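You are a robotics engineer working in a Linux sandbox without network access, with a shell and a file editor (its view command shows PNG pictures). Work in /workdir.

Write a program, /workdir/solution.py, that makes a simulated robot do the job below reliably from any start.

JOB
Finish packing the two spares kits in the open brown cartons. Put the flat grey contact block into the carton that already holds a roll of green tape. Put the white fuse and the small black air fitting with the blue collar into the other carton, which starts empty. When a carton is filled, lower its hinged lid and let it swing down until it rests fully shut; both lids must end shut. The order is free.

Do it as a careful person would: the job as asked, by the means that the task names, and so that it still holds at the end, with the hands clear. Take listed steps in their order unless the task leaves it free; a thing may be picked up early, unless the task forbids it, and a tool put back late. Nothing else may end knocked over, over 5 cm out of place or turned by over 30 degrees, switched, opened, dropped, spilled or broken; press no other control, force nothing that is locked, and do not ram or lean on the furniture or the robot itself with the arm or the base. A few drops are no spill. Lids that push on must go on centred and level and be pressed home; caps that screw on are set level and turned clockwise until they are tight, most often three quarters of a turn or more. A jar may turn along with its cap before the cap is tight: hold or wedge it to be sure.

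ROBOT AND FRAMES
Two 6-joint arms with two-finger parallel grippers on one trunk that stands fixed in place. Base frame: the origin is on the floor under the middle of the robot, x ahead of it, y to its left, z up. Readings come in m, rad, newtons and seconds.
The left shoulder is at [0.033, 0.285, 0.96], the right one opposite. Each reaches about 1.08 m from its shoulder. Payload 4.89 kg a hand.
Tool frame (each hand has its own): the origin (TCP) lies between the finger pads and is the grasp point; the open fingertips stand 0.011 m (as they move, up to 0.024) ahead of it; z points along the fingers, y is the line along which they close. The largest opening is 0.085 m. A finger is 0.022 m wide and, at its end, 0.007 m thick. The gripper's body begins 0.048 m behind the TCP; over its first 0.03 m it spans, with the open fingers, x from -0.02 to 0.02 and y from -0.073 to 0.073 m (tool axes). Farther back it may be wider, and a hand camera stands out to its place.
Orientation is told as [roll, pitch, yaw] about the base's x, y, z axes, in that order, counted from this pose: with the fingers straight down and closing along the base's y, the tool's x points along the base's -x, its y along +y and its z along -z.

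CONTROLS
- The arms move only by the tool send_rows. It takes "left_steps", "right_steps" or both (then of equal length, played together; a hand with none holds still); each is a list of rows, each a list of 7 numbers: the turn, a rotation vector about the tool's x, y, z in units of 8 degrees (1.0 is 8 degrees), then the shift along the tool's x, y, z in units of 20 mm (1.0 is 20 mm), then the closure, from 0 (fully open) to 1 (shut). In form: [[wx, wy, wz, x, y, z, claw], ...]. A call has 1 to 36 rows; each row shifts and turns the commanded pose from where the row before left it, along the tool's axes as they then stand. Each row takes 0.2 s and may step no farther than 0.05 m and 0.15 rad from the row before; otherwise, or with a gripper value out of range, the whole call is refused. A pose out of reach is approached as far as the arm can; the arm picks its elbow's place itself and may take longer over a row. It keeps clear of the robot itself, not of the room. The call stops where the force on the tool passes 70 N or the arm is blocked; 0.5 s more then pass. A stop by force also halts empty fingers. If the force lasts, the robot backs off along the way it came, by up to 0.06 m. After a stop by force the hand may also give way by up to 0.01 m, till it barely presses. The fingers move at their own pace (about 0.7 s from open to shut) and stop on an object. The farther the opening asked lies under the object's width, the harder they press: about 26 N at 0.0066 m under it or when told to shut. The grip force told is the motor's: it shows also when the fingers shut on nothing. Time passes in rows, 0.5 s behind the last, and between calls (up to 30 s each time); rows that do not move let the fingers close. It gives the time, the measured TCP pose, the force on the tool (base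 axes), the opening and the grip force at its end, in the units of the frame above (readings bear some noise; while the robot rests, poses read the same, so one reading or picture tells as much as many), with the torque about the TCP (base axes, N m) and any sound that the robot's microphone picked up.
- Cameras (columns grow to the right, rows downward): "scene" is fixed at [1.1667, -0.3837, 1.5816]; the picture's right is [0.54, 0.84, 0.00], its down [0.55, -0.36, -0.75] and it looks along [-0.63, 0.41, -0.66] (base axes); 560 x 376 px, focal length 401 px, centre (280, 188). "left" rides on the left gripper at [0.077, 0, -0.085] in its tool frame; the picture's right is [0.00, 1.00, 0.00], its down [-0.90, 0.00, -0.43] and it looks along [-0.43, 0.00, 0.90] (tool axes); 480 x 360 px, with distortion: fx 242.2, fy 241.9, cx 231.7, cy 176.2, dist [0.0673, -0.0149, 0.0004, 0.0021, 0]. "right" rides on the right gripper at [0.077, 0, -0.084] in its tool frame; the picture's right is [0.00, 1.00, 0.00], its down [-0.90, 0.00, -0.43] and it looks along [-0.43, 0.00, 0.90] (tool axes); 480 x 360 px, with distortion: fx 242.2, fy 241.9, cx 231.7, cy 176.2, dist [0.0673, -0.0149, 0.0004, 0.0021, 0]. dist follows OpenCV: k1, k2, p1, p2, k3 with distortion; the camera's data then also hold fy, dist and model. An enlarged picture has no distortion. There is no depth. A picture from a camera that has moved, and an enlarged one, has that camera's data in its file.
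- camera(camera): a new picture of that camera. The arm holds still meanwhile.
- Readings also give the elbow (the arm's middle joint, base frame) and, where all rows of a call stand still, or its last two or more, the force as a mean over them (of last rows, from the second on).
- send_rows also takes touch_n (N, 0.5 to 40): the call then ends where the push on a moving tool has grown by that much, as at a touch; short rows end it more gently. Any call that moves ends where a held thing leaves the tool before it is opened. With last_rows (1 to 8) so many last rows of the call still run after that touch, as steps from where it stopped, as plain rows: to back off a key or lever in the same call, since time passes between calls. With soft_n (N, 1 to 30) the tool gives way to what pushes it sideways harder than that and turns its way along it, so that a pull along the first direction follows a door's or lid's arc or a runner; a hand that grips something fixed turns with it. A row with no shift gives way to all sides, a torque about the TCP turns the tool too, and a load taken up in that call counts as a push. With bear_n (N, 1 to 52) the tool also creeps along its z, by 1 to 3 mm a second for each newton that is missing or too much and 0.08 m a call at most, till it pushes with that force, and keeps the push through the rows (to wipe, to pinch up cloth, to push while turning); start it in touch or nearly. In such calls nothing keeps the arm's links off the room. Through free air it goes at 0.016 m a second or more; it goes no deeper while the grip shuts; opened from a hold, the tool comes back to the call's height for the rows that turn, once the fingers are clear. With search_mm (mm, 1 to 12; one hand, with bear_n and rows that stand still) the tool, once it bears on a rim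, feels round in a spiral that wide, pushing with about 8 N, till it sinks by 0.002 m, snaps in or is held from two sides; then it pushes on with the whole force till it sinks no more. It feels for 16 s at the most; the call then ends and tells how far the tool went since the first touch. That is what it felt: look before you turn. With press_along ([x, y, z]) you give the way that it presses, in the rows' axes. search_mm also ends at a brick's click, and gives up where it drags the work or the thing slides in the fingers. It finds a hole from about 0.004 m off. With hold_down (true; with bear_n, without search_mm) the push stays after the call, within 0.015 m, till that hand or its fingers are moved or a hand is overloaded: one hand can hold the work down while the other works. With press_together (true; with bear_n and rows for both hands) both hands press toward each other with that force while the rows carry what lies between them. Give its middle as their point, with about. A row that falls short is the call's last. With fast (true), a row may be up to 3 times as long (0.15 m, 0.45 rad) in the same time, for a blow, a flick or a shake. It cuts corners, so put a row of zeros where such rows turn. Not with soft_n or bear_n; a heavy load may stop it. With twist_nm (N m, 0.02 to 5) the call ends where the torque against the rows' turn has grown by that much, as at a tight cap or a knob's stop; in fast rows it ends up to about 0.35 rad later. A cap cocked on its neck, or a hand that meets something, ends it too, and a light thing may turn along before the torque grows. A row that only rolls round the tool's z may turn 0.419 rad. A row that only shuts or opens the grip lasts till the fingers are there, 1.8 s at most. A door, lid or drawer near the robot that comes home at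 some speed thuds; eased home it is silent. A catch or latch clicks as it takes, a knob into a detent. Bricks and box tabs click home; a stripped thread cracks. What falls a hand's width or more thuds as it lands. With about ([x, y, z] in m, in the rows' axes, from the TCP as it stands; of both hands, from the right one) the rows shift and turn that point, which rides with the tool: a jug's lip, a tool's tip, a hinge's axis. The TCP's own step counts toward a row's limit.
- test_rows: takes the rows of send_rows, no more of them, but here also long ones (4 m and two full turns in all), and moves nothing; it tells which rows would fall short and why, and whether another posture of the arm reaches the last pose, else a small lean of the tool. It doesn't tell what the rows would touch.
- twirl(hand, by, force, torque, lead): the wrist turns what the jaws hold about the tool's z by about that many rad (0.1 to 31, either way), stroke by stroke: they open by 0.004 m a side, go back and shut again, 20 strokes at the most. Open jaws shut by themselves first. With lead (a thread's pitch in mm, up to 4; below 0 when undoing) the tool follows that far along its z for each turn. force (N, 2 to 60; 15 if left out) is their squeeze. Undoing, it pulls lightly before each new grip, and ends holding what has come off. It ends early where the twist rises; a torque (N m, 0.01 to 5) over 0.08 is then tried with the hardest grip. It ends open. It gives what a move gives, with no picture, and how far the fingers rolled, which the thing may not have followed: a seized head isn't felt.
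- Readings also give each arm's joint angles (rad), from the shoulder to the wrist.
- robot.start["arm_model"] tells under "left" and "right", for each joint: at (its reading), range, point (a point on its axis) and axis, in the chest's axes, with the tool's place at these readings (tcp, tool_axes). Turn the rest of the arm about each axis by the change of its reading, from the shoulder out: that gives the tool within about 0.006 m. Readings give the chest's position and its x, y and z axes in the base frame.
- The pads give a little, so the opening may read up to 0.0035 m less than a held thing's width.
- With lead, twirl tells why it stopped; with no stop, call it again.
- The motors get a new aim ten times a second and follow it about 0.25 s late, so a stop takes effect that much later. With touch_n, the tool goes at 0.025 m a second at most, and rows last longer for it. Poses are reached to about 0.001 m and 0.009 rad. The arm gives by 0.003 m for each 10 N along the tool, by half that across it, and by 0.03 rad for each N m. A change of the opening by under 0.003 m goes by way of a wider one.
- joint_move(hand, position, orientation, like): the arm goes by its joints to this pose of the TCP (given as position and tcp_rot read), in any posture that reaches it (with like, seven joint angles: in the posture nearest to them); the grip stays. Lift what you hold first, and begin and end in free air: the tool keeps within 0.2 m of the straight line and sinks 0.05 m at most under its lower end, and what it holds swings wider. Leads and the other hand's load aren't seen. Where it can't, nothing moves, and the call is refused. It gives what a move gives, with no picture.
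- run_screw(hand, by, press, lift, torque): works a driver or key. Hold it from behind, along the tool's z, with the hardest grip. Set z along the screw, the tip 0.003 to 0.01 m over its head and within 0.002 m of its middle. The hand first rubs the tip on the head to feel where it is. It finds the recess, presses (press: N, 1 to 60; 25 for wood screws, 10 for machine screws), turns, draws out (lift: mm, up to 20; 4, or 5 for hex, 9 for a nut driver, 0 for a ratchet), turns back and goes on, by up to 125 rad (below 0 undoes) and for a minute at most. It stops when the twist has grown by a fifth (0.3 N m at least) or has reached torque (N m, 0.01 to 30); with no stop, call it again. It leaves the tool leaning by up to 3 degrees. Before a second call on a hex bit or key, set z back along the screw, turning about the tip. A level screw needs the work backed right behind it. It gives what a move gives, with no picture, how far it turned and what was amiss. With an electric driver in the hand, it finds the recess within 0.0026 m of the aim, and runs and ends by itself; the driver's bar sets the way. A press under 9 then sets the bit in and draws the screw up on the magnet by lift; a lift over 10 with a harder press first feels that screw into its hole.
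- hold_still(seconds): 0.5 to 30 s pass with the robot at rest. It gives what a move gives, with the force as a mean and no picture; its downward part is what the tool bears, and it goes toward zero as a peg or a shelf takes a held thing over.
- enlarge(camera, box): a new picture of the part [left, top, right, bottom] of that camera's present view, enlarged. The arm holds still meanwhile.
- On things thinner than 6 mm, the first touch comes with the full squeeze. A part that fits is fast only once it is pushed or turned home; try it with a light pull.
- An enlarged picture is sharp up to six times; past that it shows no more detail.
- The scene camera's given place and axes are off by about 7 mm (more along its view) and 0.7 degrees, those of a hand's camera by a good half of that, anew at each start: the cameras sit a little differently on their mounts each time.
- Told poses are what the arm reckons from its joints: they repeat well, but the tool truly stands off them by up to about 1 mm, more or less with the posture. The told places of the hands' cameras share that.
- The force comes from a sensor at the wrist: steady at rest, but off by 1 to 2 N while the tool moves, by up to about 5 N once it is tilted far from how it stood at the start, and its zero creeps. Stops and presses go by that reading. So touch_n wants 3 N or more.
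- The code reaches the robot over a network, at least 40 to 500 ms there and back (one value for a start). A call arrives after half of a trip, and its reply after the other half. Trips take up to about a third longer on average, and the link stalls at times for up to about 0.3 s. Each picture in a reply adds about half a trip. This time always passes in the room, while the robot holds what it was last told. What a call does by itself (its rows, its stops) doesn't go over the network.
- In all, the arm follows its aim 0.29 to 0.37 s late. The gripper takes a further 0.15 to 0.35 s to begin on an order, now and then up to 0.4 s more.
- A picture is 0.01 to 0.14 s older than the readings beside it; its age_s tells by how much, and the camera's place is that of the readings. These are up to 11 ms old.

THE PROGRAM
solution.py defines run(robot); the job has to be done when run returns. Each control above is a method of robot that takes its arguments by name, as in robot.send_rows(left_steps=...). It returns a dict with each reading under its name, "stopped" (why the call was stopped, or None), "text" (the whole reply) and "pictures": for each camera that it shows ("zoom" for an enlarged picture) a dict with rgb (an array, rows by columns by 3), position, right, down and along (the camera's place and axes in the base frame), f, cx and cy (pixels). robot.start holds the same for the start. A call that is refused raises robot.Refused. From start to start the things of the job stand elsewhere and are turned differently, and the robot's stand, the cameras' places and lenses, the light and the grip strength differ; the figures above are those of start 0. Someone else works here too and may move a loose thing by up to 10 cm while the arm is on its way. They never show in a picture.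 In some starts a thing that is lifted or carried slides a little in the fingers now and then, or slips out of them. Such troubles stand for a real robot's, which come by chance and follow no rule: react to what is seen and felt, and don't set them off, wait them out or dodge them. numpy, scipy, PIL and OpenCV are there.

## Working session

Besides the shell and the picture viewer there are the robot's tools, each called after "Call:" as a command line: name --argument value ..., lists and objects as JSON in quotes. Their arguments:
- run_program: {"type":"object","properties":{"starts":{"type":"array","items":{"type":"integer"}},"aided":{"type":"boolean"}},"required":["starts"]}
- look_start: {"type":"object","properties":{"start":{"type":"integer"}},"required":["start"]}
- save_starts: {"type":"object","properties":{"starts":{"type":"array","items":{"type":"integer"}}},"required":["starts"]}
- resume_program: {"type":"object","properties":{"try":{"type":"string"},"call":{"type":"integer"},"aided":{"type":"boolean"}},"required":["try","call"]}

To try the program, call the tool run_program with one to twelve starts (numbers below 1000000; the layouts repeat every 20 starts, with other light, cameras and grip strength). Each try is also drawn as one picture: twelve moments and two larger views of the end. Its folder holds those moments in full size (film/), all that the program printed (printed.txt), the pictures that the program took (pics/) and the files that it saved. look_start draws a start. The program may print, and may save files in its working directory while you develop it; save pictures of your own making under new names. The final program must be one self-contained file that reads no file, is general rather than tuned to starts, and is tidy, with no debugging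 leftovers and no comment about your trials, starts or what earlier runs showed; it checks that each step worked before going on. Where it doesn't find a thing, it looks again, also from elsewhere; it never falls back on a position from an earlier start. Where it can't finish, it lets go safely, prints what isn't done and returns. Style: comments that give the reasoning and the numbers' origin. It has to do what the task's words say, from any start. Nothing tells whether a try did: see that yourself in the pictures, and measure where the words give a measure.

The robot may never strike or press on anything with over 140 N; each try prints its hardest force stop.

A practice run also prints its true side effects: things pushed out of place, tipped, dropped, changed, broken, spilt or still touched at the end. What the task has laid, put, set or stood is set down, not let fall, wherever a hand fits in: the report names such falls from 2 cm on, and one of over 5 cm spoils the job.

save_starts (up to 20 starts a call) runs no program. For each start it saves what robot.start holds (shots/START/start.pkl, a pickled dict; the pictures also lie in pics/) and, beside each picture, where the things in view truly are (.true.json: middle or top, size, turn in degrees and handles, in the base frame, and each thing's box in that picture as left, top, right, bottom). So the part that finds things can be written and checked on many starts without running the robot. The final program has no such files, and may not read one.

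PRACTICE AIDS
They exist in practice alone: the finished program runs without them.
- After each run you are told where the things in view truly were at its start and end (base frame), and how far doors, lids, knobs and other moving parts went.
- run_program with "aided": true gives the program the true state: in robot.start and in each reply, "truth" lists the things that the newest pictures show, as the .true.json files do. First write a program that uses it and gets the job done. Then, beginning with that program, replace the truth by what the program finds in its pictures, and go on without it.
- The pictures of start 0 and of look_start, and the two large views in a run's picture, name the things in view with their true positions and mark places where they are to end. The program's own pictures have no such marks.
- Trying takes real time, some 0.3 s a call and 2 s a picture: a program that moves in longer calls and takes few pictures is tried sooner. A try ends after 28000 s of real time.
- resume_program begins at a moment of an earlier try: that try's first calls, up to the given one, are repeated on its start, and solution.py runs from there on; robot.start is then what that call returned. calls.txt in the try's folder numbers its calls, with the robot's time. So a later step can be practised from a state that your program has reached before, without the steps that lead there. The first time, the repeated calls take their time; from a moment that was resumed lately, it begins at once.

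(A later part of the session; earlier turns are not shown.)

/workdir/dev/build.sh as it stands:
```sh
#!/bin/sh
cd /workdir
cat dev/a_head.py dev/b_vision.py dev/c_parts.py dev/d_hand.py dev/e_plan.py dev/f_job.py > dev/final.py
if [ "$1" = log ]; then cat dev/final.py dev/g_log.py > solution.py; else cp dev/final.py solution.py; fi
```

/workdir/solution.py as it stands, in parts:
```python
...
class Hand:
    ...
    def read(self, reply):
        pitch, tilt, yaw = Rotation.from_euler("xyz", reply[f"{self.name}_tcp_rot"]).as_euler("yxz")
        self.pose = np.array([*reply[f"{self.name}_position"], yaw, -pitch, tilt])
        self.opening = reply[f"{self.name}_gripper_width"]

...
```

```bash
cd /workdir; cat dev/f_job.py
```

```text
# ---------------------------------------------------------------- the job

@dataclass
class Kit:
    carton: Carton
    tape: np.ndarray   # the middle of the roll's top, or None
    packed: dict = field(default_factory=dict)

    def wanted(self):
        return [FITTING, FUSE] if self.tape is None else [BLOCK]

    def label(self):
        return "the carton without tape" if self.tape is None else "the carton with the tape"

    def spots(self, part):
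        """Where a part fits in, as rows [x, y, z, yaw, cost]."""
        if part.name == BLOCK:  # the 45 mm beside the roll are too few, so it lies flat on top
            middle = aim = self.tape
            grid = np.arange(-8, 9, 4), np.arange(-8, 9, 4), [-15, 0, 15]  # mm, mm, degrees
        else:
            # The hand leans toward the robot: the fitting goes to the far side, and the fuse after it.
            far = np.sign(np.cos(self.carton.yaw))
            middle = self.carton.point(UP * FLOOR)
            aim = self.carton.point([far * (0.033 if part.name == FITTING else -0.012), 0, FLOOR])
            grid = np.arange(-42, 43, 6), np.arange(-30, 31, 10), np.arange(-45, 46, 15)
        rows = []
        for x, y, yaw in itertools.product(*grid):
            placed = replace(part, foot=middle + turn("z", self.carton.yaw) @ [x / 1000, y / 1000, 0],
                             yaw=self.carton.yaw + deg(yaw))
            edges = np.linspace(*np.split(placed.box().corners(), 2), 9)
            cost = (20 * np.linalg.norm(placed.foot - aim) + deg(abs(yaw)) + crowding(self.carton.inset(edges).min())
                    + sum(brushing(other.box().distance(edges).min()) for other in self.packed.values()))
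            if np.isfinite(cost):
                rows.append([*placed.foot, placed.yaw, cost])
        return np.array(rows)


class Job:
    def __init__(self, robot):
        self.robot = robot
        self.hands = [Hand(robot, "left"), Hand(robot, "right")]
        self.hand = None   # the one at work
        self.bench = USUAL_BENCH
        self.kits = []
        self.plan = None   # of the part last gripped
        self.failed = []   # the poses at which a grip or a setting down came to nothing

    def cartons(self):
        return [kit.carton for kit in self.kits]

    def middle(self):
        return np.mean([carton.foot for carton in self.cartons()], axis=0)

    def nearest_hands(self, point):
        return sorted(self.hands, key=lambda hand: np.linalg.norm(hand.base - point))

    def set_bench(self, height):
        for kit in self.kits:
            kit.carton.foot[2] = height
            if kit.tape is not None:
                kit.tape[2] = height + FLOOR + TAPE[2]
        self.bench = height

    # Getting about.

    def travel(self, hand, goal):
        """Go straight if that keeps clear of the cartons, else over their lids (0.24 m high)."""
        start_high, goal_high = (moved(pose, UP * max(self.bench + 0.32 - pose[2], 0)) for pose in (hand.pose, goal))
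        ways = [[goal], [start_high, goal], [goal_high, goal], [start_high, goal_high, goal]]
        gaps = [room_gap(hand, in_steps([hand.pose, *way], 0.02)[1:], hand_points(hand.opening), self.cartons()).min()
                for way in ways]
        hand.move(ways[np.argmax(np.minimum(gaps, 0.025))])

    def park(self, hand):
        """Up and out beside the trunk, where it is out of the other's way and casts no shadow."""
        rest = np.array([*hand.base + [0.34, hand.side * 0.03, 0.24], 0, 0, 0])
        if np.linalg.norm(hand.pose - rest) > 0.05:
            self.travel(hand, rest)

    def use(self, hand):
        if hand is not self.hand:
            self.park(self.hands[hand is self.hands[0]])
            self.hand = hand

    def hover(self, target, height, hands=None, yaw=0.0):
        """Point a hand at a place from a height, leaning toward its shoulder no more than reach and lids call for."""
        for slant, hand in itertools.product(deg([0, 8, 16, 24, 32]), hands or [self.hand]):
            for heading in (0.0, np.arctan2(*(target - hand.base)[1::-1])):
                pose = pose_with([0, 0, height], target, yaw, *slant * turn("z", heading - yaw)[:2, 0])
                if room_gap(hand, pose[None], hand_points(MAX_OPENING), self.cartons())[0] > 0.015:
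                    self.use(hand)
                    hand.closure = 0.0
                    self.travel(hand, pose)
                    return hand
        if hands is None:
            return self.hover(target, height, self.nearest_hands(target), yaw)
        if yaw:
            return self.hover(target, height, hands)
        raise Setback("a place to be looked at is out of reach")

    # The cartons.

    def survey(self, place):
        """The open carton nearest to a place, measured from above it, or None."""
        hand = self.hover(place, 0.33, self.nearest_hands(place)[:1])
        picture = hand.picture()
        hand.calibrate(picture)
        view = hand.view(picture)
        for guess in sorted(rough_cartons(view, self.bench), key=lambda c: np.linalg.norm(c.foot - place)):
            carton, share = fit_carton(view, guess)
            if share > 0.8 and np.linalg.norm(carton.foot - place) < 0.2:  # a right fit has 0.9 and more
                return carton
        return None

    def find_kits(self):
        """Measure both cartons, beginning where the scene camera shows them, and see which holds the tape."""
        places = [carton.foot for carton in rough_cartons(View(self.robot.start["pictures"]["scene"]), self.bench)]
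        places += [np.array([x, y, self.bench]) for x in (0.62, 0.5, 0.74) for y in (0.2, -0.2, 0, 0.35, -0.35)]
        for place in places:
            if any(np.linalg.norm(carton.foot - place) < 0.12 for carton in self.cartons()):
                continue
            try:
                carton = self.survey(place)
                if carton and np.linalg.norm(carton.foot - place) > 0.05:  # its floor is seen only from right above
                    carton = self.survey(carton.foot)
            except Setback as setback:
                print("Looking for the cartons:", setback)
                continue
            if carton and all(np.linalg.norm(other.foot - carton.foot) > 0.1 for other in self.cartons()):
                self.kits.append(Kit(carton, find_tape(self.hand.enlarged_view(), carton)))
            if len(self.kits) == 2:
                break
        if len(self.kits) < 2 or (self.kits[0].tape is None) == (self.kits[1].tape is None):
            raise Setback("no pair of open cartons, one with tape and one without, was found")
        self.set_bench(self.middle()[2])
        self.kits.sort(key=lambda kit: kit.tape is None)

    def update(self, kit):
        """Measure a carton anew, as it is loose. Returns a close view into it."""
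        carton = self.survey(kit.carton.foot)
        if carton is None:
            raise Setback(f"{kit.label()} is not seen where it was")
        kit.carton = carton
        view = self.hand.enlarged_view()
        if kit.tape is not None and not kit.packed:
            seen = find_tape(view, carton)
            kit.tape = kit.tape if seen is None else seen
        self.set_bench(self.bench)
        return view

    # The parts.

    def look_for(self, name, place, height, reach, yaw):
        """Look down at a place on the bench. Returns the part, or None, and the view."""
        place = np.append(place[:2], self.bench)
        # The hand stays over the stretch around the cartons: farther out stand tall machines.
        aim = self.middle() + np.clip(place - self.middle(), [-0.2, -0.33, 0], [0.16, 0.33, 0])
        view = self.hover(aim, height, yaw=yaw).enlarged_view()
        return find_part(without_cartons(view, self.cartons()), name, place, reach), view

    def measure(self, name, place, yaws):
        """The part near a place, from close above it, and the clutter around it; or None."""
        for yaw in yaws:
            for _ in range(3):
                part, view = self.look_for(name, place, 0.17, 0.11, yaw)
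                if part is None:
                    break
                if np.linalg.norm((part.foot - place)[:2]) < 0.03:
                    return part, Clutter(view, part, self.cartons())
                place = part.foot
        return None

    def find(self, name, last_seen):
        """As measure, wherever the part is on the bench: first where it was, then ever farther out."""
        # A view may have misled, so each failed grip brings up another side to look from.
        yaws = np.roll(SIDES, -len(self.failed))
        found = last_seen is not None and self.measure(name, last_seen, yaws[:1])
        grid = [np.array([x, y, 0]) for x in (0, -0.12, 0.1) for y in (0, 0.15, -0.15, 0.3, -0.3)]
        # The second round has the camera on the hand's far side, for what lies behind a carton.
        for yaw, offset in itertools.product(SIDES[[0, 3]], sorted(grid, key=np.linalg.norm)):
            if found:
                break
            part, _ = self.look_for(name, self.middle() + offset, 0.29, 0.19, yaw)
            found = part and self.measure(name, part.foot, yaws)
        return found

    def free_spots(self, part, clutter):
        """Bare places near a part, the more room the better, as rows [x, y, z, yaw, cost]."""
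        feet = clutter.points[::10, ::10].reshape(-1, 3)
        room = np.minimum(clutter.room[::10, ::10].ravel() - part.box().size[0] / 2,
                          np.min([carton.body().distance(feet) for carton in self.cartons()], axis=0) - 0.07)
        best = [k for k in np.argsort(-room)[:12] if room[k] > 0.005]
        return np.array([[*feet[k], yaw, -20 * room[k] + abs(yaw)] for k in best for yaw in deg([-30, 0, 30])])

    def choose_plan(self, kit, part, clutter, fetched_out):
        """A part that lies hemmed in goes to a free spot first; from there, any way into the carton will do."""
        boxes = [packed.box() for packed in kit.packed.values()]
        last_resorts = []
        for final, spots in ((True, kit.spots(part)), (False, self.free_spots(part, clutter))):
            for hand in self.nearest_hands(kit.carton.foot) if len(spots) else ():
                plan = plan_move(hand, part, spots, final, self.cartons(), boxes, clutter, self.failed)
                if plan and (plan.cost < RISKY or final and fetched_out):
                    return plan
                last_resorts += [plan] if plan else []
        if not last_resorts:
            raise Setback("there is no room for the fingers around it")
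        return min(last_resorts, key=lambda plan: plan.cost)

    def check_still_there(self, plan):
        """Returns how far the part is off the middle between the pads."""
        hand = plan.hand
        if not plan.look or out_of_sight(hand.pose[None], plan.part, self.cartons())[0]:
            return np.zeros(3)  # touch and the fingers' opening have to tell
        shift = shift_from(hand.view(hand.picture()), plan.part)
        along, across = (None, None) if shift is None else shift[:2] @ turn("z", plan.pick[3])[:2, :2]
        # The camera looks along the pads at a flat angle, so it tells that way to 1 cm only.
        if shift is None or abs(across) > 0.009 or abs(along) > 0.013:
            raise Setback("it no longer lies where it did")
        return turn("z", plan.pick[3]) @ [0, across, 0]

    def grip(self, plan):
        hand = plan.hand
        self.use(hand)
        hand.closure = 1 - plan.opening / MAX_OPENING
        self.travel(hand, plan.carry_way()[0])
        if hand.move([moved(plan.pick, UP * 0.035)], step=0.005, touch=4):
            raise Setback("the hand met something above it")
        correction = self.check_still_there(plan)
        plan.pick, plan.part.foot = moved(plan.pick, correction), plan.part.foot + correction
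        hand.move([moved(plan.pick, UP * 0.035)])
        # The tips go down as the fingers shut, so the open ones meet the bench that much below the pose.
        sink = (tip_ahead(plan.width) - tip_ahead(plan.opening)) * np.cos(plan.pick[4]) + 0.001
        error = hand.feel_down(moved(plan.pick, -UP * sink))
        if error > 0.007:
            raise Setback("a finger came down on something")
        self.set_bench(self.bench + error)
        plan.pick, plan.place = moved(plan.pick, UP * error), moved(plan.place, UP * error)
        plan.part.foot[2] += error
        hand.move([plan.pick])
        self.check_still_there(plan)
        hand.open_to(0.0)
        # The pads give by up to 3.5 mm. The fitting's body is 4 mm thinner than its base, and the
        # block 10 mm shorter without its clips.
        least = plan.width - (0.014 if plan.width > BLOCK_BODY[0] else 0.008)
        held = hand.opening
        if not least < held < plan.width + 0.008:
            hand.open_to(plan.opening)
            raise Setback(f"the fingers shut to {held * 1000:.0f} mm")
        hand.least_opening = least
        self.plan = plan

    def set_down(self, plan):
        """Lower the held part till it rests, let go and rise."""
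        hand = plan.hand
        # It touches early if it has slid in the fingers, or meets the fitting, which is 24 mm high.
        if hand.feel_down(plan.place) > 0.028:
            self.failed.append(plan.place)
            raise Setback("it met something on the way down")
        hand.open_to(hand.opening + 0.010)
        hand.move([moved(hand.pose, UP * CARRY)], step=0.02)

    def carry(self, plan, kit):
        hand = plan.hand
        hand.move(plan.carry_way(), step=0.015)
        if plan.final and plan.look and not stands_at(hand.view(hand.picture()), kit.carton):
            raise Setback(f"{kit.label()} no longer stands where it did")
        self.set_down(plan)

    def back_off(self):
        """After a setback: put back what is still held, and bring the hand up into free air."""
        hand = self.hand
        hand.move([moved(hand.pose, UP * max(self.bench + CARRY + 0.025 - hand.pose[2], 0))], step=0.02)
        if hand.least_opening:
            self.travel(hand, self.plan.carry_way()[0])
            with contextlib.suppress(Setback):  # however this ends, the part is as low as it will go
                hand.feel_down(self.plan.pick)
            hand.open_to(self.plan.opening)
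            hand.move([moved(hand.pose, UP * CARRY)], step=0.02)

    def pack(self, kit, name):
        """Get one part into its carton; True once it is seen there."""
        last_seen, fetched_out, self.failed = None, False, []
        for _ in range(10):
            gripped = False
            try:
                self.use(self.nearest_hands(kit.carton.foot)[0])
                found = self.find(name, last_seen)
                if not found:
                    print(f"The {name} is nowhere to be seen on the bench.")
                    return self.see_packed(kit, name)
                plan = self.choose_plan(kit, *found, fetched_out)
                # Found again where it was: the close views, with so much hidden, may have raised a false alarm.
                plan.look = fetched_out or last_seen is None or np.linalg.norm(plan.part.foot - last_seen) > 0.008
                last_seen, fetched_out = plan.part.foot, False
                self.failed.append(plan.pick)  # until the grip has proved good
                self.grip(plan)
                self.failed.pop()
                gripped = True
                self.carry(plan, kit)
                if not plan.final:
                    last_seen, fetched_out = plan.place[:3], True
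                elif self.see_packed(kit, name):
                    return True
            except Setback as setback:
                print(f"The {name}: {setback}.")
                with contextlib.suppress(Setback):
                    self.back_off()
                    if gripped and self.see_packed(kit, name):  # it was on its way, and may have got there
                        return True
        return False

    def see_packed(self, kit, name):
        view = self.update(kit)
        part = find_packed(view, kit.carton, name)
        if part:
            kit.packed[name] = part
        return part is not None

    # The lids.

    def lower_lid(self, carton, look):
        """Lead the lid down along its arc, since its stiff hinge holds it at any angle; True if it is felt to rest."""
        hand = self.nearest_hands(carton.foot)[0]
        self.use(hand)
        angles = np.linspace(carton.lid, deg(4), max(int(carton.lid / deg(5)), 1) + 1)
        for lean in deg([0, 10, 20, 30]):
            above = lid_pose(carton, carton.lid, lean, radius=0.21, off=0.025)
            arc = [lid_pose(carton, angle, lean) for angle in angles]
            if hand.wrist(np.array([above, *arc]))[2].min() > 0.015:
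                break
        hand.closure = 1 - FORK / MAX_OPENING
        self.travel(hand, above)
        if look and not stands_at(hand.view(hand.picture()), carton):
            raise Setback("the carton no longer stands where it did")
        if hand.move([lid_pose(carton, carton.lid, lean, off=0.025)], step=0.005, touch=4):
            raise Setback("a finger met its edge")
        hand.move(arc[:1], step=0.01)
        if hand.move(arc[1:], touch=12):  # well over the 5 N by which the reading strays with the tilt
            raise Setback("something holds it up")
        # Leaning, a corner of the fingertip touches first.
        gap = hand.feel_down(moved(lid_pose(carton, 0.0, lean, off=LID[2]), UP * 0.011 * np.sin(lean)))
        hand.move([moved(hand.pose, UP * 0.06)], step=0.02)
        return gap < 0.004

    def shut(self, kit):
        """Shut a carton's lid; True once it is both felt and seen to be down."""
        for attempt in range(4):
            felt = False
            try:
                felt = self.lower_lid(kit.carton, look=attempt == 0)  # later ones follow a fresh measurement
            except Setback as setback:
                print(f"The lid of {kit.label()}: {setback}.")
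                with contextlib.suppress(Setback):
                    self.hand.move([moved(self.hand.pose, UP * 0.08)], step=0.02)
            with contextlib.suppress(Setback):
                hand = self.hover(kit.carton.foot, 0.33)
                carton, share = refit_lid(hand.view(hand.picture()), kit.carton)
                kit.carton = carton if share > 0.7 else self.survey(kit.carton.foot) or kit.carton
                self.set_bench(self.bench)
                if felt and kit.carton.lid < deg(8):  # from above, the angle is told to a few degrees only
                    return True
        return False

    def work(self):
        """Do the job; returns what is left undone."""
        try:
            self.find_kits()
        except Setback as setback:
            return [f"everything, as {setback}"]
        undone = []
        for kit in self.kits:
            missing = [name for name in kit.wanted() if not self.pack(kit, name)]
            undone += [f"the {name} is not in {kit.label()}" for name in missing]
            if missing or not self.shut(kit):  # an unfilled carton is left open
                undone.append(f"the lid of {kit.label()} is not shut")
        return undone


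def run(robot):
    job = Job(robot)
    undone = job.work()
    with contextlib.suppress(Setback):
        if job.hand:
            job.back_off()
            job.park(job.hand)
    print("Not done: " + "; ".join(undone) + "." if undone else "Both kits are packed and shut.")
```

```bash
cd /workdir; dev/build.sh; awk 'length>120{print FILENAME": "FNR": "length}' solution.py; python -c "import ast;ast.parse(open('solution.py').read())"; cat dev/g_log.py dev/h_drop.py; cat dev/tv.py; cat dev/t17.py
```

```text
solution.py: 293: 121


# ---- development logging only
import pickle as _pk, time as _tm
import builtins as _bi
_DBG = open('dbg.txt', 'w', buffering=1)
def print(*a):
    _bi.print('%4.0f' % _NOW[0], *a, file=_DBG)
    if not str(a[0]).startswith(' '): _bi.print(*a)
_LOG, _TR, _NOW = [], {}, [0.0]
np.set_printoptions(suppress=True, precision=1, linewidth=200)
_CALLS = open('moves.txt', 'w', buffering=1)
class _Spy:
    def __init__(s, r): s._r = r; s.n = 0; s.start = r.start; s.Refused = r.Refused; s._take(r.start)
    def _take(s, rep):
        for t in rep.get('truth') or []: _TR[t['name']] = t
        _NOW[0] = rep.get('time', _NOW[0])
        return rep
    def __getattr__(s, n):
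        f = getattr(s._r, n)
        def g(**k):
            rep = s._take(f(**k)); s.n += 1
            if n == 'send_rows': _CALLS.write('%d %s %s\n' % (s.n, {a: (len(b) if a.endswith('steps') else b) for a, b in k.items()}, {a.split('_', 1)[-1]: b for a, b in rep.items() if a.startswith([q for q in k if q.endswith('steps')][0][:4]) and a.endswith(('position', 'force', 'width', 'rot'))}))
            if rep.get('stopped') and 'as was asked' not in rep['stopped']: print('   STOP', rep['stopped'])
            for l in rep['text'].split('\n'):
                if 'lean' in l or 'thud' in l or 'sound' in l or 'heard' in l: print('   TEXT', l[:150])
            return rep
        return g
_view = Hand.view
def _v(self, picture):
    v = _view(self, picture)
    _LOG.append(dict(pic=picture, truth=dict(_TR), pose=self.pose, w=self.opening, arm=self.name, off=self.lens_offset, t=_NOW[0]))
    return v
Hand.view = _v
def _true(n):
    t = _TR.get(n)
    return t and (np.array([*t['centre'][:2], t['foot_top_z'][0]]), t['yaw'] + (90 if n == BLOCK else 0), t['tilt'])
_fp = find_part
def find_part(view, name, foot, reach):
    p = _fp(view, name, foot, reach); t = _true(name)
    print('  #%d find' % (len(_LOG) - 1), name[:5], reach, p and (p.foot * 1e3, round(np.degrees(p.yaw)), p.upright), 'err', p and t and ((p.foot - t[0]) * 1e3, round(np.degrees(wrap(p.yaw - deg(t[1]), np.pi))), t[2]), 'sc', np.round(_SC[-1] * 100))
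    _LOG[-1].update(tag='find', name=name, foot=foot, reach=reach); _SC.append(0)
    return p
_SC = [0]; _ms = match_shape
def match_shape(*a, **k):
    r = _ms(*a, **k); _SC.append(r[0]); return r
_sf = shift_from
def shift_from(view, part):
    s = _sf(view, part); t = _true(part.name)
    print('  #%d shift' % (len(_LOG) - 1), None if s is None else s[:2] * 1e3, 'true', t and (t[0] - part.foot)[:2] * 1e3, 'sc', np.round(_SC[-1] * 100))
    _LOG[-1].update(tag='shift', part=copy.deepcopy(vars(part))); _SC.append(0)
    return s
_pm = plan_move
def plan_move(hand, *a):
    t0 = _tm.process_time(); p = _pm(hand, *a)
    print('  plan', hand.name, p and (round(p.width*1e3), round(p.opening*1e3), np.degrees(p.pick[3:5]), np.degrees(p.place[3:5]), p.place[:3] * 1e3), '%.1fs' % (_tm.process_time() - t0))
    return p
_fd = Hand.feel_down
def _f(self, *a, **k):
    e = _fd(self, *a, **k); print('  touch %.1f w %.1f' % (e * 1e3, self.opening * 1e3)); return e
Hand.feel_down = _f
_fc = fit_carton
def fit_carton(view, guess, *a):
    c, s = _fc(view, guess, *a); print('  #%d carton' % (len(_LOG) - 1), c.foot * 1e3, np.degrees([c.yaw, c.lid]), round(s, 2)); return c, s
_run = run
def run(robot):
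    try: _run(_Spy(robot))
    finally:
        print('time', _NOW[0]); _pk.dump(_LOG, open('log.pkl', 'wb'))

# ---- development only: let each part fall once near the carton's wall
_carry = Job.carry; _DONE = set()
def _c(self, plan, kit):
    n = plan.part.name
    if not plan.final or n in _DONE: return _carry(self, plan, kit)
    _DONE.add(n)
    rng = np.random.default_rng(int(abs(self.robot.start['pictures']['scene']['rgb'].astype(int).sum())) + len(_DONE))
    a, b = plan.carry_way()
    want = rng.uniform(*{BLOCK: (0.0, 0.03), FUSE: (0.003, 0.02), FITTING: (0.004, 0.016)}[n])
    side = rng.choice(3, p=[0.45, 0.4, 0.15]) if n == FITTING else rng.choice(3, p=[0.7, 0.2, 0.1])
    far = np.sign(np.cos(kit.carton.yaw))
    loc = [[rng.uniform(-0.05, 0.06) * far, -0.080 - want, 0], [far * (0.062 + want), rng.uniform(-0.08, -0.04), 0], [-far * (0.062 + want), rng.uniform(-0.08, -0.04), 0]][side]
    b = moved(a, (kit.carton.point(loc) - plan.part.foot) * [1, 1, 0])
    plan.hand.move([a, b], step=0.025)
    print('  side', side)
    plan.hand.open_to(plan.hand.opening + 0.008)
    print('  DROP', n, round(want * 1e3))
    raise Setback('test drop')
Job.carry = _c
_hv = Hand.view
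def _hv2(self, picture):
    v = _hv(self, picture)
    s = {n: (t['centre'], t['yaw'], t['tilt']) for n, t in _TR.items() if n in _DONE}
    for n in s:
        if _LAST.get(n) != s[n] and s[n][0][2] < 0.85: print('  TRUE', n[:5], s[n])
    _LAST.update(s); return v
_LAST = {}
Hand.view = _hv2
import pickle,json,time,sys,glob
exec(open('dev/final.py').read())
np.set_printoptions(suppress=True,linewidth=200,precision=2)
DOWN=np.diag([-1.,1.,-1.])
def truth(i):
    T={}
    for c in ['scene','left','right']:
        for t in json.load(open(f'shots/{i}/pics/000_{c}.true.json'))['things']: T.setdefault(t['name'],t)
    return T
def tcart(T):
    return [Carton(np.array(T[n]['top'])-[0,0,.003],deg(T[n]['yaw']),deg(T[n+' lid']['now'])) for n in('mains coil carton','low volt carton') if n in T and n+' lid' in T]
def cerr(c,T):
    t=min(tcart(T),key=lambda t:np.linalg.norm(t.foot-c.foot))
    return np.round([*(c.foot-t.foot)*1e3,np.degrees(wrap(c.yaw-t.yaw)),np.degrees(c.lid-t.lid)],1)
def hide(v,p,R,w):
    o=finger_outline(w);S=[]
    for sy in(-1,1):
        for pts in(np.vstack([o[:4],[[.015,w/2,o[3,2]]]]),np.vstack([o[3:],[[.02,w/2,o[3,2]+.003],[.02,0.0,-.07]]])):
            S.append(p+np.vstack([pts*[1,sy,1],pts*[-1,sy,1]])@R.T)
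    v.hidden=v.cover(S,3)
def tpart(T,n):
    t=T[n];return Part(n,np.array([*t['centre'][:2],t['foot_top_z'][0]]),deg(t['yaw']+(90 if n=='contact block' else 0)))
def logs(r):
    L=pickle.load(open(f'runs/{r}/log.pkl','rb'));off={}
    for l in L:
        v=View(l['pic'])
        if l['arm'] not in off: off[l['arm']]=camera_offset(v,l['p'],l['R'],l['w'])[0]
        v.origin=v.origin+l['R']@off[l['arm']];hide(v,l['p'],l['R'],l['w']);l['v']=v
    return L
def perr(p,t): return None if p is None else np.round([*(p.foot-t.foot)[:2]*1e3,np.degrees(wrap(p.yaw-t.yaw,np.pi))],1)
def lv(l):
    """view of a new-format log entry"""
    h=Hand.__new__(Hand);h.pose=l['pose'];h.opening=l['w'];h.lens_offset=l['off'];return h.view(l['pic'])
def load(r): return pickle.load(open(f'runs/{r}/log.pkl','rb'))
def sheet(ims,cols=3,name='dev/v.png',h=360):
    ims=[cv2.resize(np.ascontiguousarray(np.asarray(i).astype(np.uint8)),(h*4//3,h)) for i in ims]
    while len(ims)%cols: ims.append(ims[0]*0)
    cv2.imwrite(name,np.vstack([np.hstack(ims[k:k+cols]) for k in range(0,len(ims),cols)])[...,::-1])
exec(open('dev/tv.py').read())
B=load('018_start153');l=B[37];v=lv(l);cs=tcart(l['truth'])
p=find_part(without_cartons(v,cs),FITTING,l['foot'],.11);cl=Clutter(v,p,cs)
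for n,s in(('left',1),('right',-1)):
    h=Hand.__new__(Hand);h.name=n;h.side=s;h.base=np.array([.06,s*.42,.96])
    pl=plan_move(h,p,np.array([[.75,.03,.8,y,0] for y in deg([-30,0,30])]),False,cs,[],cl,[])
    print(n,pl and (pl.width,pl.opening,np.degrees(pl.pick[3:]),pl.cost))
# hues
A=load('018_start145');H=[]
def hue(v,m):
    r,g,b=np.log(v.rgb[m]+.02).T;return np.percentile(np.stack([r-g,g-b,(g-b)-2.2*(r-g)],1),[1,50,99],axis=0).T.ravel()
for k in (48,35,33,34):
    l=A[k];v=lv(l);c=np.array(l['truth'][FITTING]['centre'])+UP*.012
    print('brass',hue(v,v.cover([Box(c,np.eye(3),np.array([.01,.01,0])).corners()])))
for r in sorted(glob.glob('runs/01[0-8]*/log.pkl'))[::4]:
    L=load(r.split('/')[1])
    for l in L[:4]:
        cs=[c for c in tcart(l['truth']) if np.linalg.norm((c.foot-l['pose'][:3])[:2])<.1 and abs(c.yaw)>1]
        if l['pic'].get('dist') is None and cs:
            v=lv(l).only_into(cs[0]);m=ndimage.binary_erosion(~v.hidden,iterations=6);print('card',hue(v,m))
```

Call:
run_program --starts '[210,211,212,213,214,215,216,217,218,219]'

```text
start 210: the program ran to its end; ended at 231 s after 108 calls; force stops 0; side effects: none; picture: runs/019_start210/film.png
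truly, at the start (base frame, m): contact block middle [0.74, 0.03, 0.808], turned -90.0 degrees; mains coil carton top [0.77, 0.2, 0.803], turned 0.0 degrees; mains coil carton lid middle [0.77, 0.308, 0.955], turned to 110.1 degrees (shut 0.0, open 150.0); fuse middle [0.76, -0.07, 0.807], turned -90.0 degrees; low volt carton top [0.75, -0.25, 0.803], turned 180.0 degrees; air fitting middle [0.84, -0.02, 0.811], turned -90.0 degrees; low volt carton lid middle [0.75, -0.359, 0.955], turned to 110.1 degrees (shut 0.0, open 150.0)
truly, at the end (base frame, m): mains coil carton lid middle [0.77, 0.197, 0.878], turned to -0.0 degrees (shut 0.0, open 150.0); fuse middle [0.735, -0.247, 0.81], turned -1.0 degrees; low volt carton top [0.75, -0.25, 0.803], turned 180.0 degrees; air fitting middle [0.782, -0.248, 0.814], turned -84.0 degrees; low volt carton lid middle [0.75, -0.247, 0.878], turned to -0.0 degrees (shut 0.0, open 150.0)
truly, parts that move: mains coil carton lid turns from 0 (shut) to 150 (open) degrees: 110.1 at the start, -0 to 110.1 on the way, -0 at the end; low volt carton lid turns from 0 (shut) to 150 (open) degrees: 110.1 at the start, -0 to 110.1 on the way, -0 at the end; stop button slides from 0 (shut) to 4 (open) mm: -0 at the start, -0 to -0 on the way, -0 at the end; pick button slides from 0 (shut) to 4 (open) mm: -0 at the start, -0 to -0 on the way, -0 at the end; run button slides from 0 (shut) to 4 (open) mm: -0 at the start, -0 to -0 on the way, -0 at the end; lower button slides from 0 (shut) to 4 (open) mm: -0 at the start, -0 to -0 on the way, -0 at the end; test button slides from 0 (shut) to 4 (open) mm: -0 at the start, -0 to -0 on the way, -0 at the end; belt speed dial turns from -60 (shut) to 60 (open) degrees: 0 at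 the start, 0 to 0 on the way, 0 at the end
The air fitting: it no longer lies where it did.
The fuse: it no longer lies where it did.
Both kits are packed and shut.

start 211: the program ran to its end; ended at 239 s after 117 calls; force stops 0; side effects: none; picture: runs/019_start211/film.png
truly, at the start (base frame, m): contact block middle [0.54, 0.08, 0.808], turned -90.0 degrees; mains coil carton top [0.57, 0.25, 0.803], turned 0.0 degrees; mains coil carton lid middle [0.57, 0.359, 0.955], turned to 110.1 degrees (shut 0.0, open 150.0); fuse middle [0.56, -0.02, 0.807], turned -90.0 degrees; low volt carton top [0.55, -0.2, 0.803], turned -180.0 degrees; air fitting middle [0.64, 0.03, 0.811], turned -90.0 degrees; low volt carton lid middle [0.55, -0.309, 0.955], turned to 110.1 degrees (shut 0.0, open 150.0); carton middle [0.55, -0.2, 0.838], turned -180.0 degrees; carton middle [0.57, 0.25, 0.838], turned 0.0 degrees; run button middle [0.72, -0.145, 0.858], slid to -0.0 (shut 0.0, open 0.004); stop button middle [0.72, -0.192, 0.858], slid to -0.0 (shut 0.0, open 0.004); insulating tape middle [0.57, 0.25, 0.812], turned -90.0 degrees; front clamp jaw middle [0.783, 0.571, 1.114], slid to -0.0 (shut -0.002, open 0.006); pick button middle [0.72, -0.239, 0.858], slid to -0.0 (shut 0.0, open 0.004)
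truly, at the end (base frame, m): mains coil carton lid middle [0.57, 0.247, 0.878], turned to -0.0 degrees (shut 0.0, open 150.0); fuse middle [0.532, -0.2, 0.81], turned 0.0 degrees; low volt carton top [0.55, -0.2, 0.803], turned -180.0 degrees; air fitting middle [0.595, -0.144, 0.814], turned -104.0 degrees; low volt carton lid middle [0.55, -0.197, 0.878], turned to -0.0 degrees (shut 0.0, open 150.0); worn jaw pad middle [0.52, 0.49, 0.802], turned -90.0 degrees
truly, parts that move: mains coil carton lid turns from 0 (shut) to 150 (open) degrees: 110.1 at the start, -0 to 110.1 on the way, -0 at the end; low volt carton lid turns from 0 (shut) to 150 (open) degrees: 110.1 at the start, -0 to 110.1 on the way, -0 at the end; run button slides from 0 (shut) to 4 (open) mm: -0 at the start, -0 to -0 on the way, -0 at the end; stop button slides from 0 (shut) to 4 (open) mm: -0 at the start, -0 to -0 on the way, -0 at the end; front clamp jaw slides from -2 (shut) to 6 (open) mm: -0 at the start, -0 to -0 on the way, -0 at the end; pick button slides from 0 (shut) to 4 (open) mm: -0 at the start, -0 to -0 on the way, -0 at the end; lower button slides from 0 (shut) to 4 (open) mm: -0 at the start, -0 to -0 on the way, -0 at the end; belt speed dial turns from -60 (shut) to 60 (open) degrees: 0 at the start, 0 to 0 on the way, 0 at the end
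The air fitting: it slipped out of the fingers.
The fuse: it no longer lies where it did.
Both kits are packed and shut.

start 212: the program ran to its end; ended at 204 s after 98 calls; force stops 0; side effects: none; picture: runs/019_start212/film.png
truly, at the start (base frame, m): contact block middle [0.54, 0.08, 0.808], turned -90.0 degrees; mains coil carton top [0.57, 0.25, 0.803], turned 0.0 degrees; mains coil carton lid middle [0.57, 0.358, 0.955], turned to 110.1 degrees (shut 0.0, open 150.0); fuse middle [0.56, -0.02, 0.807], turned -90.0 degrees; low volt carton top [0.55, -0.2, 0.803], turned 180.0 degrees; air fitting middle [0.64, 0.03, 0.811], turned -90.0 degrees; low volt carton lid middle [0.55, -0.309, 0.955], turned to 110.1 degrees (shut 0.0, open 150.0); carton middle [0.55, -0.2, 0.838], turned 180.0 degrees; stop button middle [0.72, -0.192, 0.858], slid to -0.0 (shut 0.0, open 0.004); run button middle [0.72, -0.145, 0.858], slid to -0.0 (shut 0.0, open 0.004); pick button middle [0.72, -0.239, 0.858], slid to -0.0 (shut 0.0, open 0.004); carton middle [0.57, 0.25, 0.838], turned 0.0 degrees; lower button middle [0.72, -0.286, 0.858], slid to -0.0 (shut 0.0, open 0.004); insulating tape middle [0.57, 0.25, 0.812], turned -90.0 degrees; belt speed dial middle [0.77, -0.213, 0.861], turned to 0.0 degrees (shut -60.0, open 60.0); belt direction switch middle [0.77, -0.152, 0.861], turned to 45.0 degrees (shut -45.0, open 45.0)
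truly, at the end (base frame, m): mains coil carton lid middle [0.57, 0.247, 0.878], turned to -0.0 degrees (shut 0.0, open 150.0); fuse middle [0.531, -0.2, 0.81], turned 180.0 degrees; low volt carton top [0.55, -0.2, 0.803], turned 180.0 degrees; air fitting middle [0.579, -0.201, 0.814], turned -91.0 degrees; low volt carton lid middle [0.55, -0.197, 0.878], turned to -0.0 degrees (shut 0.0, open 150.0); worn jaw pad middle [0.52, 0.49, 0.802], turned -90.0 degrees
truly, parts that move: mains coil carton lid turns from 0 (shut) to 150 (open) degrees: 110.1 at the start, -0 to 110.1 on the way, -0 at the end; low volt carton lid turns from 0 (shut) to 150 (open) degrees: 110.1 at the start, -0 to 110.1 on the way, -0 at the end; stop button slides from 0 (shut) to 4 (open) mm: -0 at the start, -0 to -0 on the way, -0 at the end; run button slides from 0 (shut) to 4 (open) mm: -0 at the start, -0 to -0 on the way, -0 at the end; pick button slides from 0 (shut) to 4 (open) mm: -0 at the start, -0 to -0 on the way, -0 at the end; lower button slides from 0 (shut) to 4 (open) mm: -0 at the start, -0 to -0 on the way, -0 at the end; belt speed dial turns from -60 (shut) to 60 (open) degrees: 0 at the start, 0 to 0 on the way, 0 at the end; belt direction switch turns from -45 (shut) to 45 (open) degrees: 45 at the start, 45 to 45 on the way, 45 at the end
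Both kits are packed and shut.

start 213: the program ran to its end; ended at 216 s after 97 calls; force stops 0; side effects: none; picture: runs/019_start213/film.png
truly, at the start (base frame, m): contact block middle [0.69, 0.08, 0.808], turned -90.0 degrees; mains coil carton top [0.72, 0.25, 0.803], turned 0.0 degrees; mains coil carton lid middle [0.72, 0.358, 0.955], turned to 110.1 degrees (shut 0.0, open 150.0); fuse middle [0.71, -0.02, 0.807], turned -90.0 degrees; low volt carton top [0.7, -0.2, 0.803], turned 180.0 degrees; air fitting middle [0.79, 0.03, 0.811], turned -90.0 degrees; low volt carton lid middle [0.7, -0.309, 0.955], turned to 110.1 degrees (shut 0.0, open 150.0); carton middle [0.7, -0.2, 0.838], turned 180.0 degrees
truly, at the end (base frame, m): mains coil carton lid middle [0.72, 0.247, 0.878], turned to -0.0 degrees (shut 0.0, open 150.0); fuse middle [0.682, -0.201, 0.81], turned -180.0 degrees; low volt carton top [0.7, -0.2, 0.803], turned 180.0 degrees; air fitting middle [0.725, -0.2, 0.814], turned -90.0 degrees; low volt carton lid middle [0.7, -0.197, 0.878], turned to -0.0 degrees (shut 0.0, open 150.0)
truly, parts that move: mains coil carton lid turns from 0 (shut) to 150 (open) degrees: 110.1 at the start, -0 to 110.1 on the way, -0 at the end; low volt carton lid turns from 0 (shut) to 150 (open) degrees: 110.1 at the start, -0 to 110.1 on the way, -0 at the end; stop button slides from 0 (shut) to 4 (open) mm: -0 at the start, -0 to -0 on the way, -0 at the end; pick button slides from 0 (shut) to 4 (open) mm: -0 at the start, -0 to -0 on the way, -0 at the end; run button slides from 0 (shut) to 4 (open) mm: -0 at the start, -0 to -0 on the way, -0 at the end; lower button slides from 0 (shut) to 4 (open) mm: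 -0 at the start, -0 to -0 on the way, -0 at the end; belt speed dial turns from -60 (shut) to 60 (open) degrees: 0 at the start, 0 to 0 on the way, 0 at the end; test button slides from 0 (shut) to 4 (open) mm: -0 at the start, -0 to -0 on the way, -0 at the end
Both kits are packed and shut.

start 214: the program ran to its end; ended at 207 s after 97 calls; force stops 0; side effects: none; picture: runs/019_start214/film.png
truly, at the start (base frame, m): contact block middle [0.69, 0.03, 0.808], turned -90.0 degrees; mains coil carton top [0.72, 0.2, 0.803], turned 0.0 degrees; mains coil carton lid middle [0.72, 0.308, 0.955], turned to 110.1 degrees (shut 0.0, open 150.0); fuse middle [0.71, -0.07, 0.807], turned -90.0 degrees; low volt carton top [0.7, -0.25, 0.803], turned 180.0 degrees; air fitting middle [0.79, -0.02, 0.811], turned -90.0 degrees; low volt carton lid middle [0.7, -0.359, 0.955], turned to 110.1 degrees (shut 0.0, open 150.0)
truly, at the end (base frame, m): mains coil carton lid middle [0.72, 0.197, 0.878], turned to -0.0 degrees (shut 0.0, open 150.0); fuse middle [0.683, -0.25, 0.81], turned 0.0 degrees; low volt carton top [0.7, -0.25, 0.803], turned 180.0 degrees; air fitting middle [0.731, -0.25, 0.814], turned -91.0 degrees; low volt carton lid middle [0.7, -0.247, 0.878], turned to -0.0 degrees (shut 0.0, open 150.0)
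truly, parts that move: mains coil carton lid turns from 0 (shut) to 150 (open) degrees: 110.1 at the start, -0 to 110.1 on the way, -0 at the end; low volt carton lid turns from 0 (shut) to 150 (open) degrees: 110.1 at the start, -0 to 110.1 on the way, -0 at the end; stop button slides from 0 (shut) to 4 (open) mm: -0 at the start, -0 to -0 on the way, -0 at the end; pick button slides from 0 (shut) to 4 (open) mm: -0 at the start, -0 to -0 on the way, -0 at the end; run button slides from 0 (shut) to 4 (open) mm: -0 at the start, -0 to -0 on the way, -0 at the end; lower button slides from 0 (shut) to 4 (open) mm: -0 at the start, -0 to -0 on the way, -0 at the end; test button slides from 0 (shut) to 4 (open) mm: -0 at the start, -0 to -0 on the way, -0 at the end; belt speed dial turns from -60 (shut) to 60 (open) degrees: 0 at the start, 0 to 0 on the way, 0 at the end
Both kits are packed and shut.

start 215: the program ran to its end; ended at 203 s after 98 calls; force stops 0; side effects: none; picture: runs/019_start215/film.png
truly, at the start (base frame, m): contact block middle [0.59, 0.08, 0.808], turned -90.0 degrees; mains coil carton top [0.62, 0.25, 0.803], turned 0.0 degrees; mains coil carton lid middle [0.62, 0.359, 0.955], turned to 110.1 degrees (shut 0.0, open 150.0); fuse middle [0.61, -0.02, 0.807], turned -90.0 degrees; low volt carton top [0.6, -0.2, 0.803], turned -180.0 degrees; air fitting middle [0.69, 0.03, 0.811], turned -90.0 degrees; low volt carton lid middle [0.6, -0.309, 0.955], turned to 110.1 degrees (shut 0.0, open 150.0); carton middle [0.6, -0.2, 0.838], turned -180.0 degrees; run button middle [0.77, -0.145, 0.858], slid to -0.0 (shut 0.0, open 0.004); stop button middle [0.77, -0.192, 0.858], slid to -0.0 (shut 0.0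, open 0.004); pick button middle [0.77, -0.239, 0.858], slid to -0.0 (shut 0.0, open 0.004); lower button middle [0.77, -0.286, 0.858], slid to -0.0 (shut 0.0, open 0.004); belt direction switch middle [0.82, -0.152, 0.861], turned to 45.0 degrees (shut -45.0, open 45.0); belt speed dial middle [0.82, -0.213, 0.861], turned to 0.0 degrees (shut -60.0, open 60.0); test button middle [0.77, -0.333, 0.858], slid to -0.0 (shut 0.0, open 0.004); jaw switch middle [0.82, -0.274, 0.861], turned to -45.0 degrees (shut -45.0, open 45.0)
truly, at the end (base frame, m): mains coil carton lid middle [0.62, 0.247, 0.878], turned to -0.0 degrees (shut 0.0, open 150.0); fuse middle [0.584, -0.2, 0.81], turned 0.0 degrees; low volt carton top [0.6, -0.2, 0.803], turned 180.0 degrees; air fitting middle [0.633, -0.201, 0.814], turned -90.0 degrees; low volt carton lid middle [0.6, -0.197, 0.878], turned to -0.0 degrees (shut 0.0, open 150.0); worn jaw pad middle [0.57, 0.49, 0.802], turned -90.0 degrees
truly, parts that move: mains coil carton lid turns from 0 (shut) to 150 (open) degrees: 110.1 at the start, -0 to 110.1 on the way, -0 at the end; low volt carton lid turns from 0 (shut) to 150 (open) degrees: 110.1 at the start, -0 to 110.1 on the way, -0 at the end; run button slides from 0 (shut) to 4 (open) mm: -0 at the start, -0 to -0 on the way, -0 at the end; stop button slides from 0 (shut) to 4 (open) mm: -0 at the start, -0 to -0 on the way, -0 at the end; pick button slides from 0 (shut) to 4 (open) mm: -0 at the start, -0 to -0 on the way, -0 at the end; lower button slides from 0 (shut) to 4 (open) mm: -0 at the start, -0 to -0 on the way, -0 at the end; belt direction switch turns from -45 (shut) to 45 (open) degrees: 45 at the start, 45 to 45 on the way, 45 at the end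; belt speed dial turns from -60 (shut) to 60 (open) degrees: 0 at the start, 0 to 0 on the way, 0 at the end
Both kits are packed and shut.

start 216: the program ran to its end; ended at 197 s after 97 calls; force stops 0; side effects: none; picture: runs/019_start216/film.png
truly, at the start (base frame, m): contact block middle [0.69, -0.07, 0.808], turned -90.0 degrees; mains coil carton top [0.72, 0.1, 0.803], turned 0.0 degrees; mains coil carton lid middle [0.72, 0.208, 0.955], turned to 110.1 degrees (shut 0.0, open 150.0); fuse middle [0.71, -0.17, 0.807], turned -90.0 degrees; low volt carton top [0.7, -0.35, 0.803], turned 180.0 degrees; air fitting middle [0.79, -0.12, 0.811], turned -90.0 degrees; low volt carton lid middle [0.7, -0.459, 0.955], turned to 110.1 degrees (shut 0.0, open 150.0)
truly, at the end (base frame, m): mains coil carton lid middle [0.72, 0.097, 0.878], turned to -0.0 degrees (shut 0.0, open 150.0); fuse middle [0.681, -0.351, 0.81], turned 180.0 degrees; low volt carton top [0.7, -0.35, 0.803], turned 180.0 degrees; air fitting middle [0.731, -0.35, 0.814], turned -90.0 degrees; low volt carton lid middle [0.7, -0.347, 0.878], turned to -0.0 degrees (shut 0.0, open 150.0)
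truly, parts that move: mains coil carton lid turns from 0 (shut) to 150 (open) degrees: 110.1 at the start, -0 to 110.1 on the way, -0 at the end; low volt carton lid turns from 0 (shut) to 150 (open) degrees: 110.1 at the start, -0 to 110.1 on the way, -0 at the end; stop button slides from 0 (shut) to 4 (open) mm: -0 at the start, -0 to -0 on the way, -0 at the end; pick button slides from 0 (shut) to 4 (open) mm: -0 at the start, -0 to -0 on the way, -0 at the end; run button slides from 0 (shut) to 4 (open) mm: -0 at the start, -0 to -0 on the way, -0 at the end; lower button slides from 0 (shut) to 4 (open) mm: -0 at the start, -0 to -0 on the way, -0 at the end; test button slides from 0 (shut) to 4 (open) mm: -0 at the start, -0 to -0 on the way, -0 at the end; belt speed dial turns from -60 (shut) to 60 (open) degrees: 0 at the start, 0 to 0 on the way, 0 at the end
Both kits are packed and shut.

start 217: the program ran to its end; ended at 211 s after 98 calls; force stops 0; side effects: none; picture: runs/019_start217/film.png
truly, at the start (base frame, m): contact block middle [0.54, -0.02, 0.808], turned -90.0 degrees; mains coil carton top [0.57, 0.15, 0.803], turned 0.0 degrees; mains coil carton lid middle [0.57, 0.258, 0.955], turned to 110.1 degrees (shut 0.0, open 150.0); fuse middle [0.56, -0.12, 0.807], turned -90.0 degrees; low volt carton top [0.55, -0.3, 0.803], turned 180.0 degrees; air fitting middle [0.64, -0.07, 0.811], turned -90.0 degrees; low volt carton lid middle [0.55, -0.409, 0.955], turned to 110.1 degrees (shut 0.0, open 150.0); lower button middle [0.72, -0.386, 0.858], slid to -0.0 (shut 0.0, open 0.004); test button middle [0.72, -0.433, 0.858], slid to -0.0 (shut 0.0, open 0.004); pick button middle [0.72, -0.339, 0.858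], slid to -0.0 (shut 0.0, open 0.004); mark button middle [0.72, -0.48, 0.858], slid to -0.0 (shut 0.0, open 0.004); stop button middle [0.72, -0.292, 0.858], slid to -0.0 (shut 0.0, open 0.004); jaw switch middle [0.77, -0.374, 0.861], turned to -45.0 degrees (shut -45.0, open 45.0); carton middle [0.57, 0.15, 0.838], turned 0.0 degrees; extraction switch middle [0.77, -0.435, 0.861], turned to -45.0 degrees (shut -45.0, open 45.0); belt speed dial middle [0.77, -0.313, 0.861], turned to 0.0 degrees (shut -60.0, open 60.0)
truly, at the end (base frame, m): mains coil carton lid middle [0.57, 0.147, 0.878], turned to -0.0 degrees (shut 0.0, open 150.0); fuse middle [0.531, -0.299, 0.81], turned 180.0 degrees; low volt carton top [0.55, -0.3, 0.803], turned 180.0 degrees; air fitting middle [0.581, -0.299, 0.814], turned -90.0 degrees; low volt carton lid middle [0.55, -0.297, 0.878], turned to -0.0 degrees (shut 0.0, open 150.0); worn jaw pad middle [0.52, 0.39, 0.802], turned -90.0 degrees; carton middle [0.55, -0.3, 0.838], turned 180.0 degrees; ink pad middle [0.497, 0.618, 0.808], turned -90.0 degrees
truly, parts that move: mains coil carton lid turns from 0 (shut) to 150 (open) degrees: 110.1 at the start, -0 to 110.1 on the way, -0 at the end; low volt carton lid turns from 0 (shut) to 150 (open) degrees: 110.1 at the start, -0 to 110.1 on the way, -0 at the end; lower button slides from 0 (shut) to 4 (open) mm: -0 at the start, -0 to -0 on the way, -0 at the end; test button slides from 0 (shut) to 4 (open) mm: -0 at the start, -0 to -0 on the way, -0 at the end; pick button slides from 0 (shut) to 4 (open) mm: -0 at the start, -0 to -0 on the way, -0 at the end; mark button slides from 0 (shut) to 4 (open) mm: -0 at the start, -0 to -0 on the way, -0 at the end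; stop button slides from 0 (shut) to 4 (open) mm: -0 at the start, -0 to -0 on the way, -0 at the end; jaw switch turns from -45 (shut) to 45 (open) degrees: -45 at the start, -45 to -45 on the way, -45 at the end
Both kits are packed and shut.

start 218: the program ran to its end; ended at 207 s after 97 calls; force stops 0; side effects: none; picture: runs/019_start218/film.png
truly, at the start (base frame, m): contact block middle [0.74, -0.07, 0.808], turned -90.0 degrees; mains coil carton top [0.77, 0.1, 0.803], turned 0.0 degrees; mains coil carton lid middle [0.77, 0.209, 0.955], turned to 110.1 degrees (shut 0.0, open 150.0); fuse middle [0.76, -0.17, 0.807], turned -90.0 degrees; low volt carton top [0.75, -0.35, 0.803], turned -180.0 degrees; air fitting middle [0.84, -0.12, 0.811], turned -90.0 degrees; low volt carton lid middle [0.75, -0.459, 0.955], turned to 110.1 degrees (shut 0.0, open 150.0)
truly, at the end (base frame, m): mains coil carton lid middle [0.77, 0.097, 0.878], turned to -0.0 degrees (shut 0.0, open 150.0); fuse middle [0.731, -0.348, 0.81], turned 180.0 degrees; low volt carton top [0.75, -0.35, 0.803], turned 180.0 degrees; air fitting middle [0.782, -0.347, 0.814], turned -90.0 degrees; low volt carton lid middle [0.75, -0.347, 0.878], turned to -0.0 degrees (shut 0.0, open 150.0)
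truly, parts that move: mains coil carton lid turns from 0 (shut) to 150 (open) degrees: 110.1 at the start, -0 to 110.1 on the way, -0 at the end; low volt carton lid turns from 0 (shut) to 150 (open) degrees: 110.1 at the start, -0 to 110.1 on the way, -0 at the end; stop button slides from 0 (shut) to 4 (open) mm: -0 at the start, -0 to -0 on the way, -0 at the end; pick button slides from 0 (shut) to 4 (open) mm: -0 at the start, -0 to -0 on the way, -0 at the end; run button slides from 0 (shut) to 4 (open) mm: -0 at the start, -0 to -0 on the way, -0 at the end; lower button slides from 0 (shut) to 4 (open) mm: -0 at the start, -0 to -0 on the way, -0 at the end; test button slides from 0 (shut) to 4 (open) mm: -0 at the start, -0 to -0 on the way, -0 at the end; belt speed dial turns from -60 (shut) to 60 (open) degrees: 0 at the start, 0 to 0 on the way, 0 at the end
Both kits are packed and shut.

start 219: the program ran to its end; ended at 191 s after 99 calls; force stops 0; side effects: none; picture: runs/019_start219/film.png
truly, at the start (base frame, m): contact block middle [0.74, -0.02, 0.808], turned -90.0 degrees; mains coil carton top [0.77, 0.15, 0.803], turned 0.0 degrees; mains coil carton lid middle [0.77, 0.258, 0.955], turned to 110.1 degrees (shut 0.0, open 150.0); fuse middle [0.76, -0.12, 0.807], turned -90.0 degrees; low volt carton top [0.75, -0.3, 0.803], turned 180.0 degrees; air fitting middle [0.84, -0.07, 0.811], turned -90.0 degrees; low volt carton lid middle [0.75, -0.409, 0.955], turned to 110.1 degrees (shut 0.0, open 150.0); carton middle [0.77, 0.15, 0.838], turned 0.0 degrees; insulating tape middle [0.77, 0.15, 0.812], turned -90.0 degrees
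truly, at the end (base frame, m): mains coil carton lid middle [0.77, 0.147, 0.878], turned to -0.0 degrees (shut 0.0, open 150.0); fuse middle [0.733, -0.299, 0.81], turned 0.0 degrees; low volt carton top [0.75, -0.3, 0.803], turned 180.0 degrees; air fitting middle [0.782, -0.301, 0.814], turned -91.0 degrees; low volt carton lid middle [0.75, -0.297, 0.878], turned to -0.0 degrees (shut 0.0, open 150.0)
truly, parts that move: mains coil carton lid turns from 0 (shut) to 150 (open) degrees: 110.1 at the start, -0 to 110.1 on the way, -0 at the end; low volt carton lid turns from 0 (shut) to 150 (open) degrees: 110.1 at the start, -0 to 110.1 on the way, -0 at the end; stop button slides from 0 (shut) to 4 (open) mm: -0 at the start, -0 to -0 on the way, -0 at the end; run button slides from 0 (shut) to 4 (open) mm: -0 at the start, -0 to -0 on the way, -0 at the end; pick button slides from 0 (shut) to 4 (open) mm: -0 at the start, -0 to -0 on the way, -0 at the end; lower button slides from 0 (shut) to 4 (open) mm: -0 at the start, -0 to -0 on the way, -0 at the end; belt speed dial turns from -60 (shut) to 60 (open) degrees: 0 at the start, 0 to 0 on the way, 0 at the end; belt direction switch turns from -45 (shut) to 45 (open) degrees: 45 at the start, 45 to 45 on the way, 45 at the end
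Both kits are packed and shut.
```

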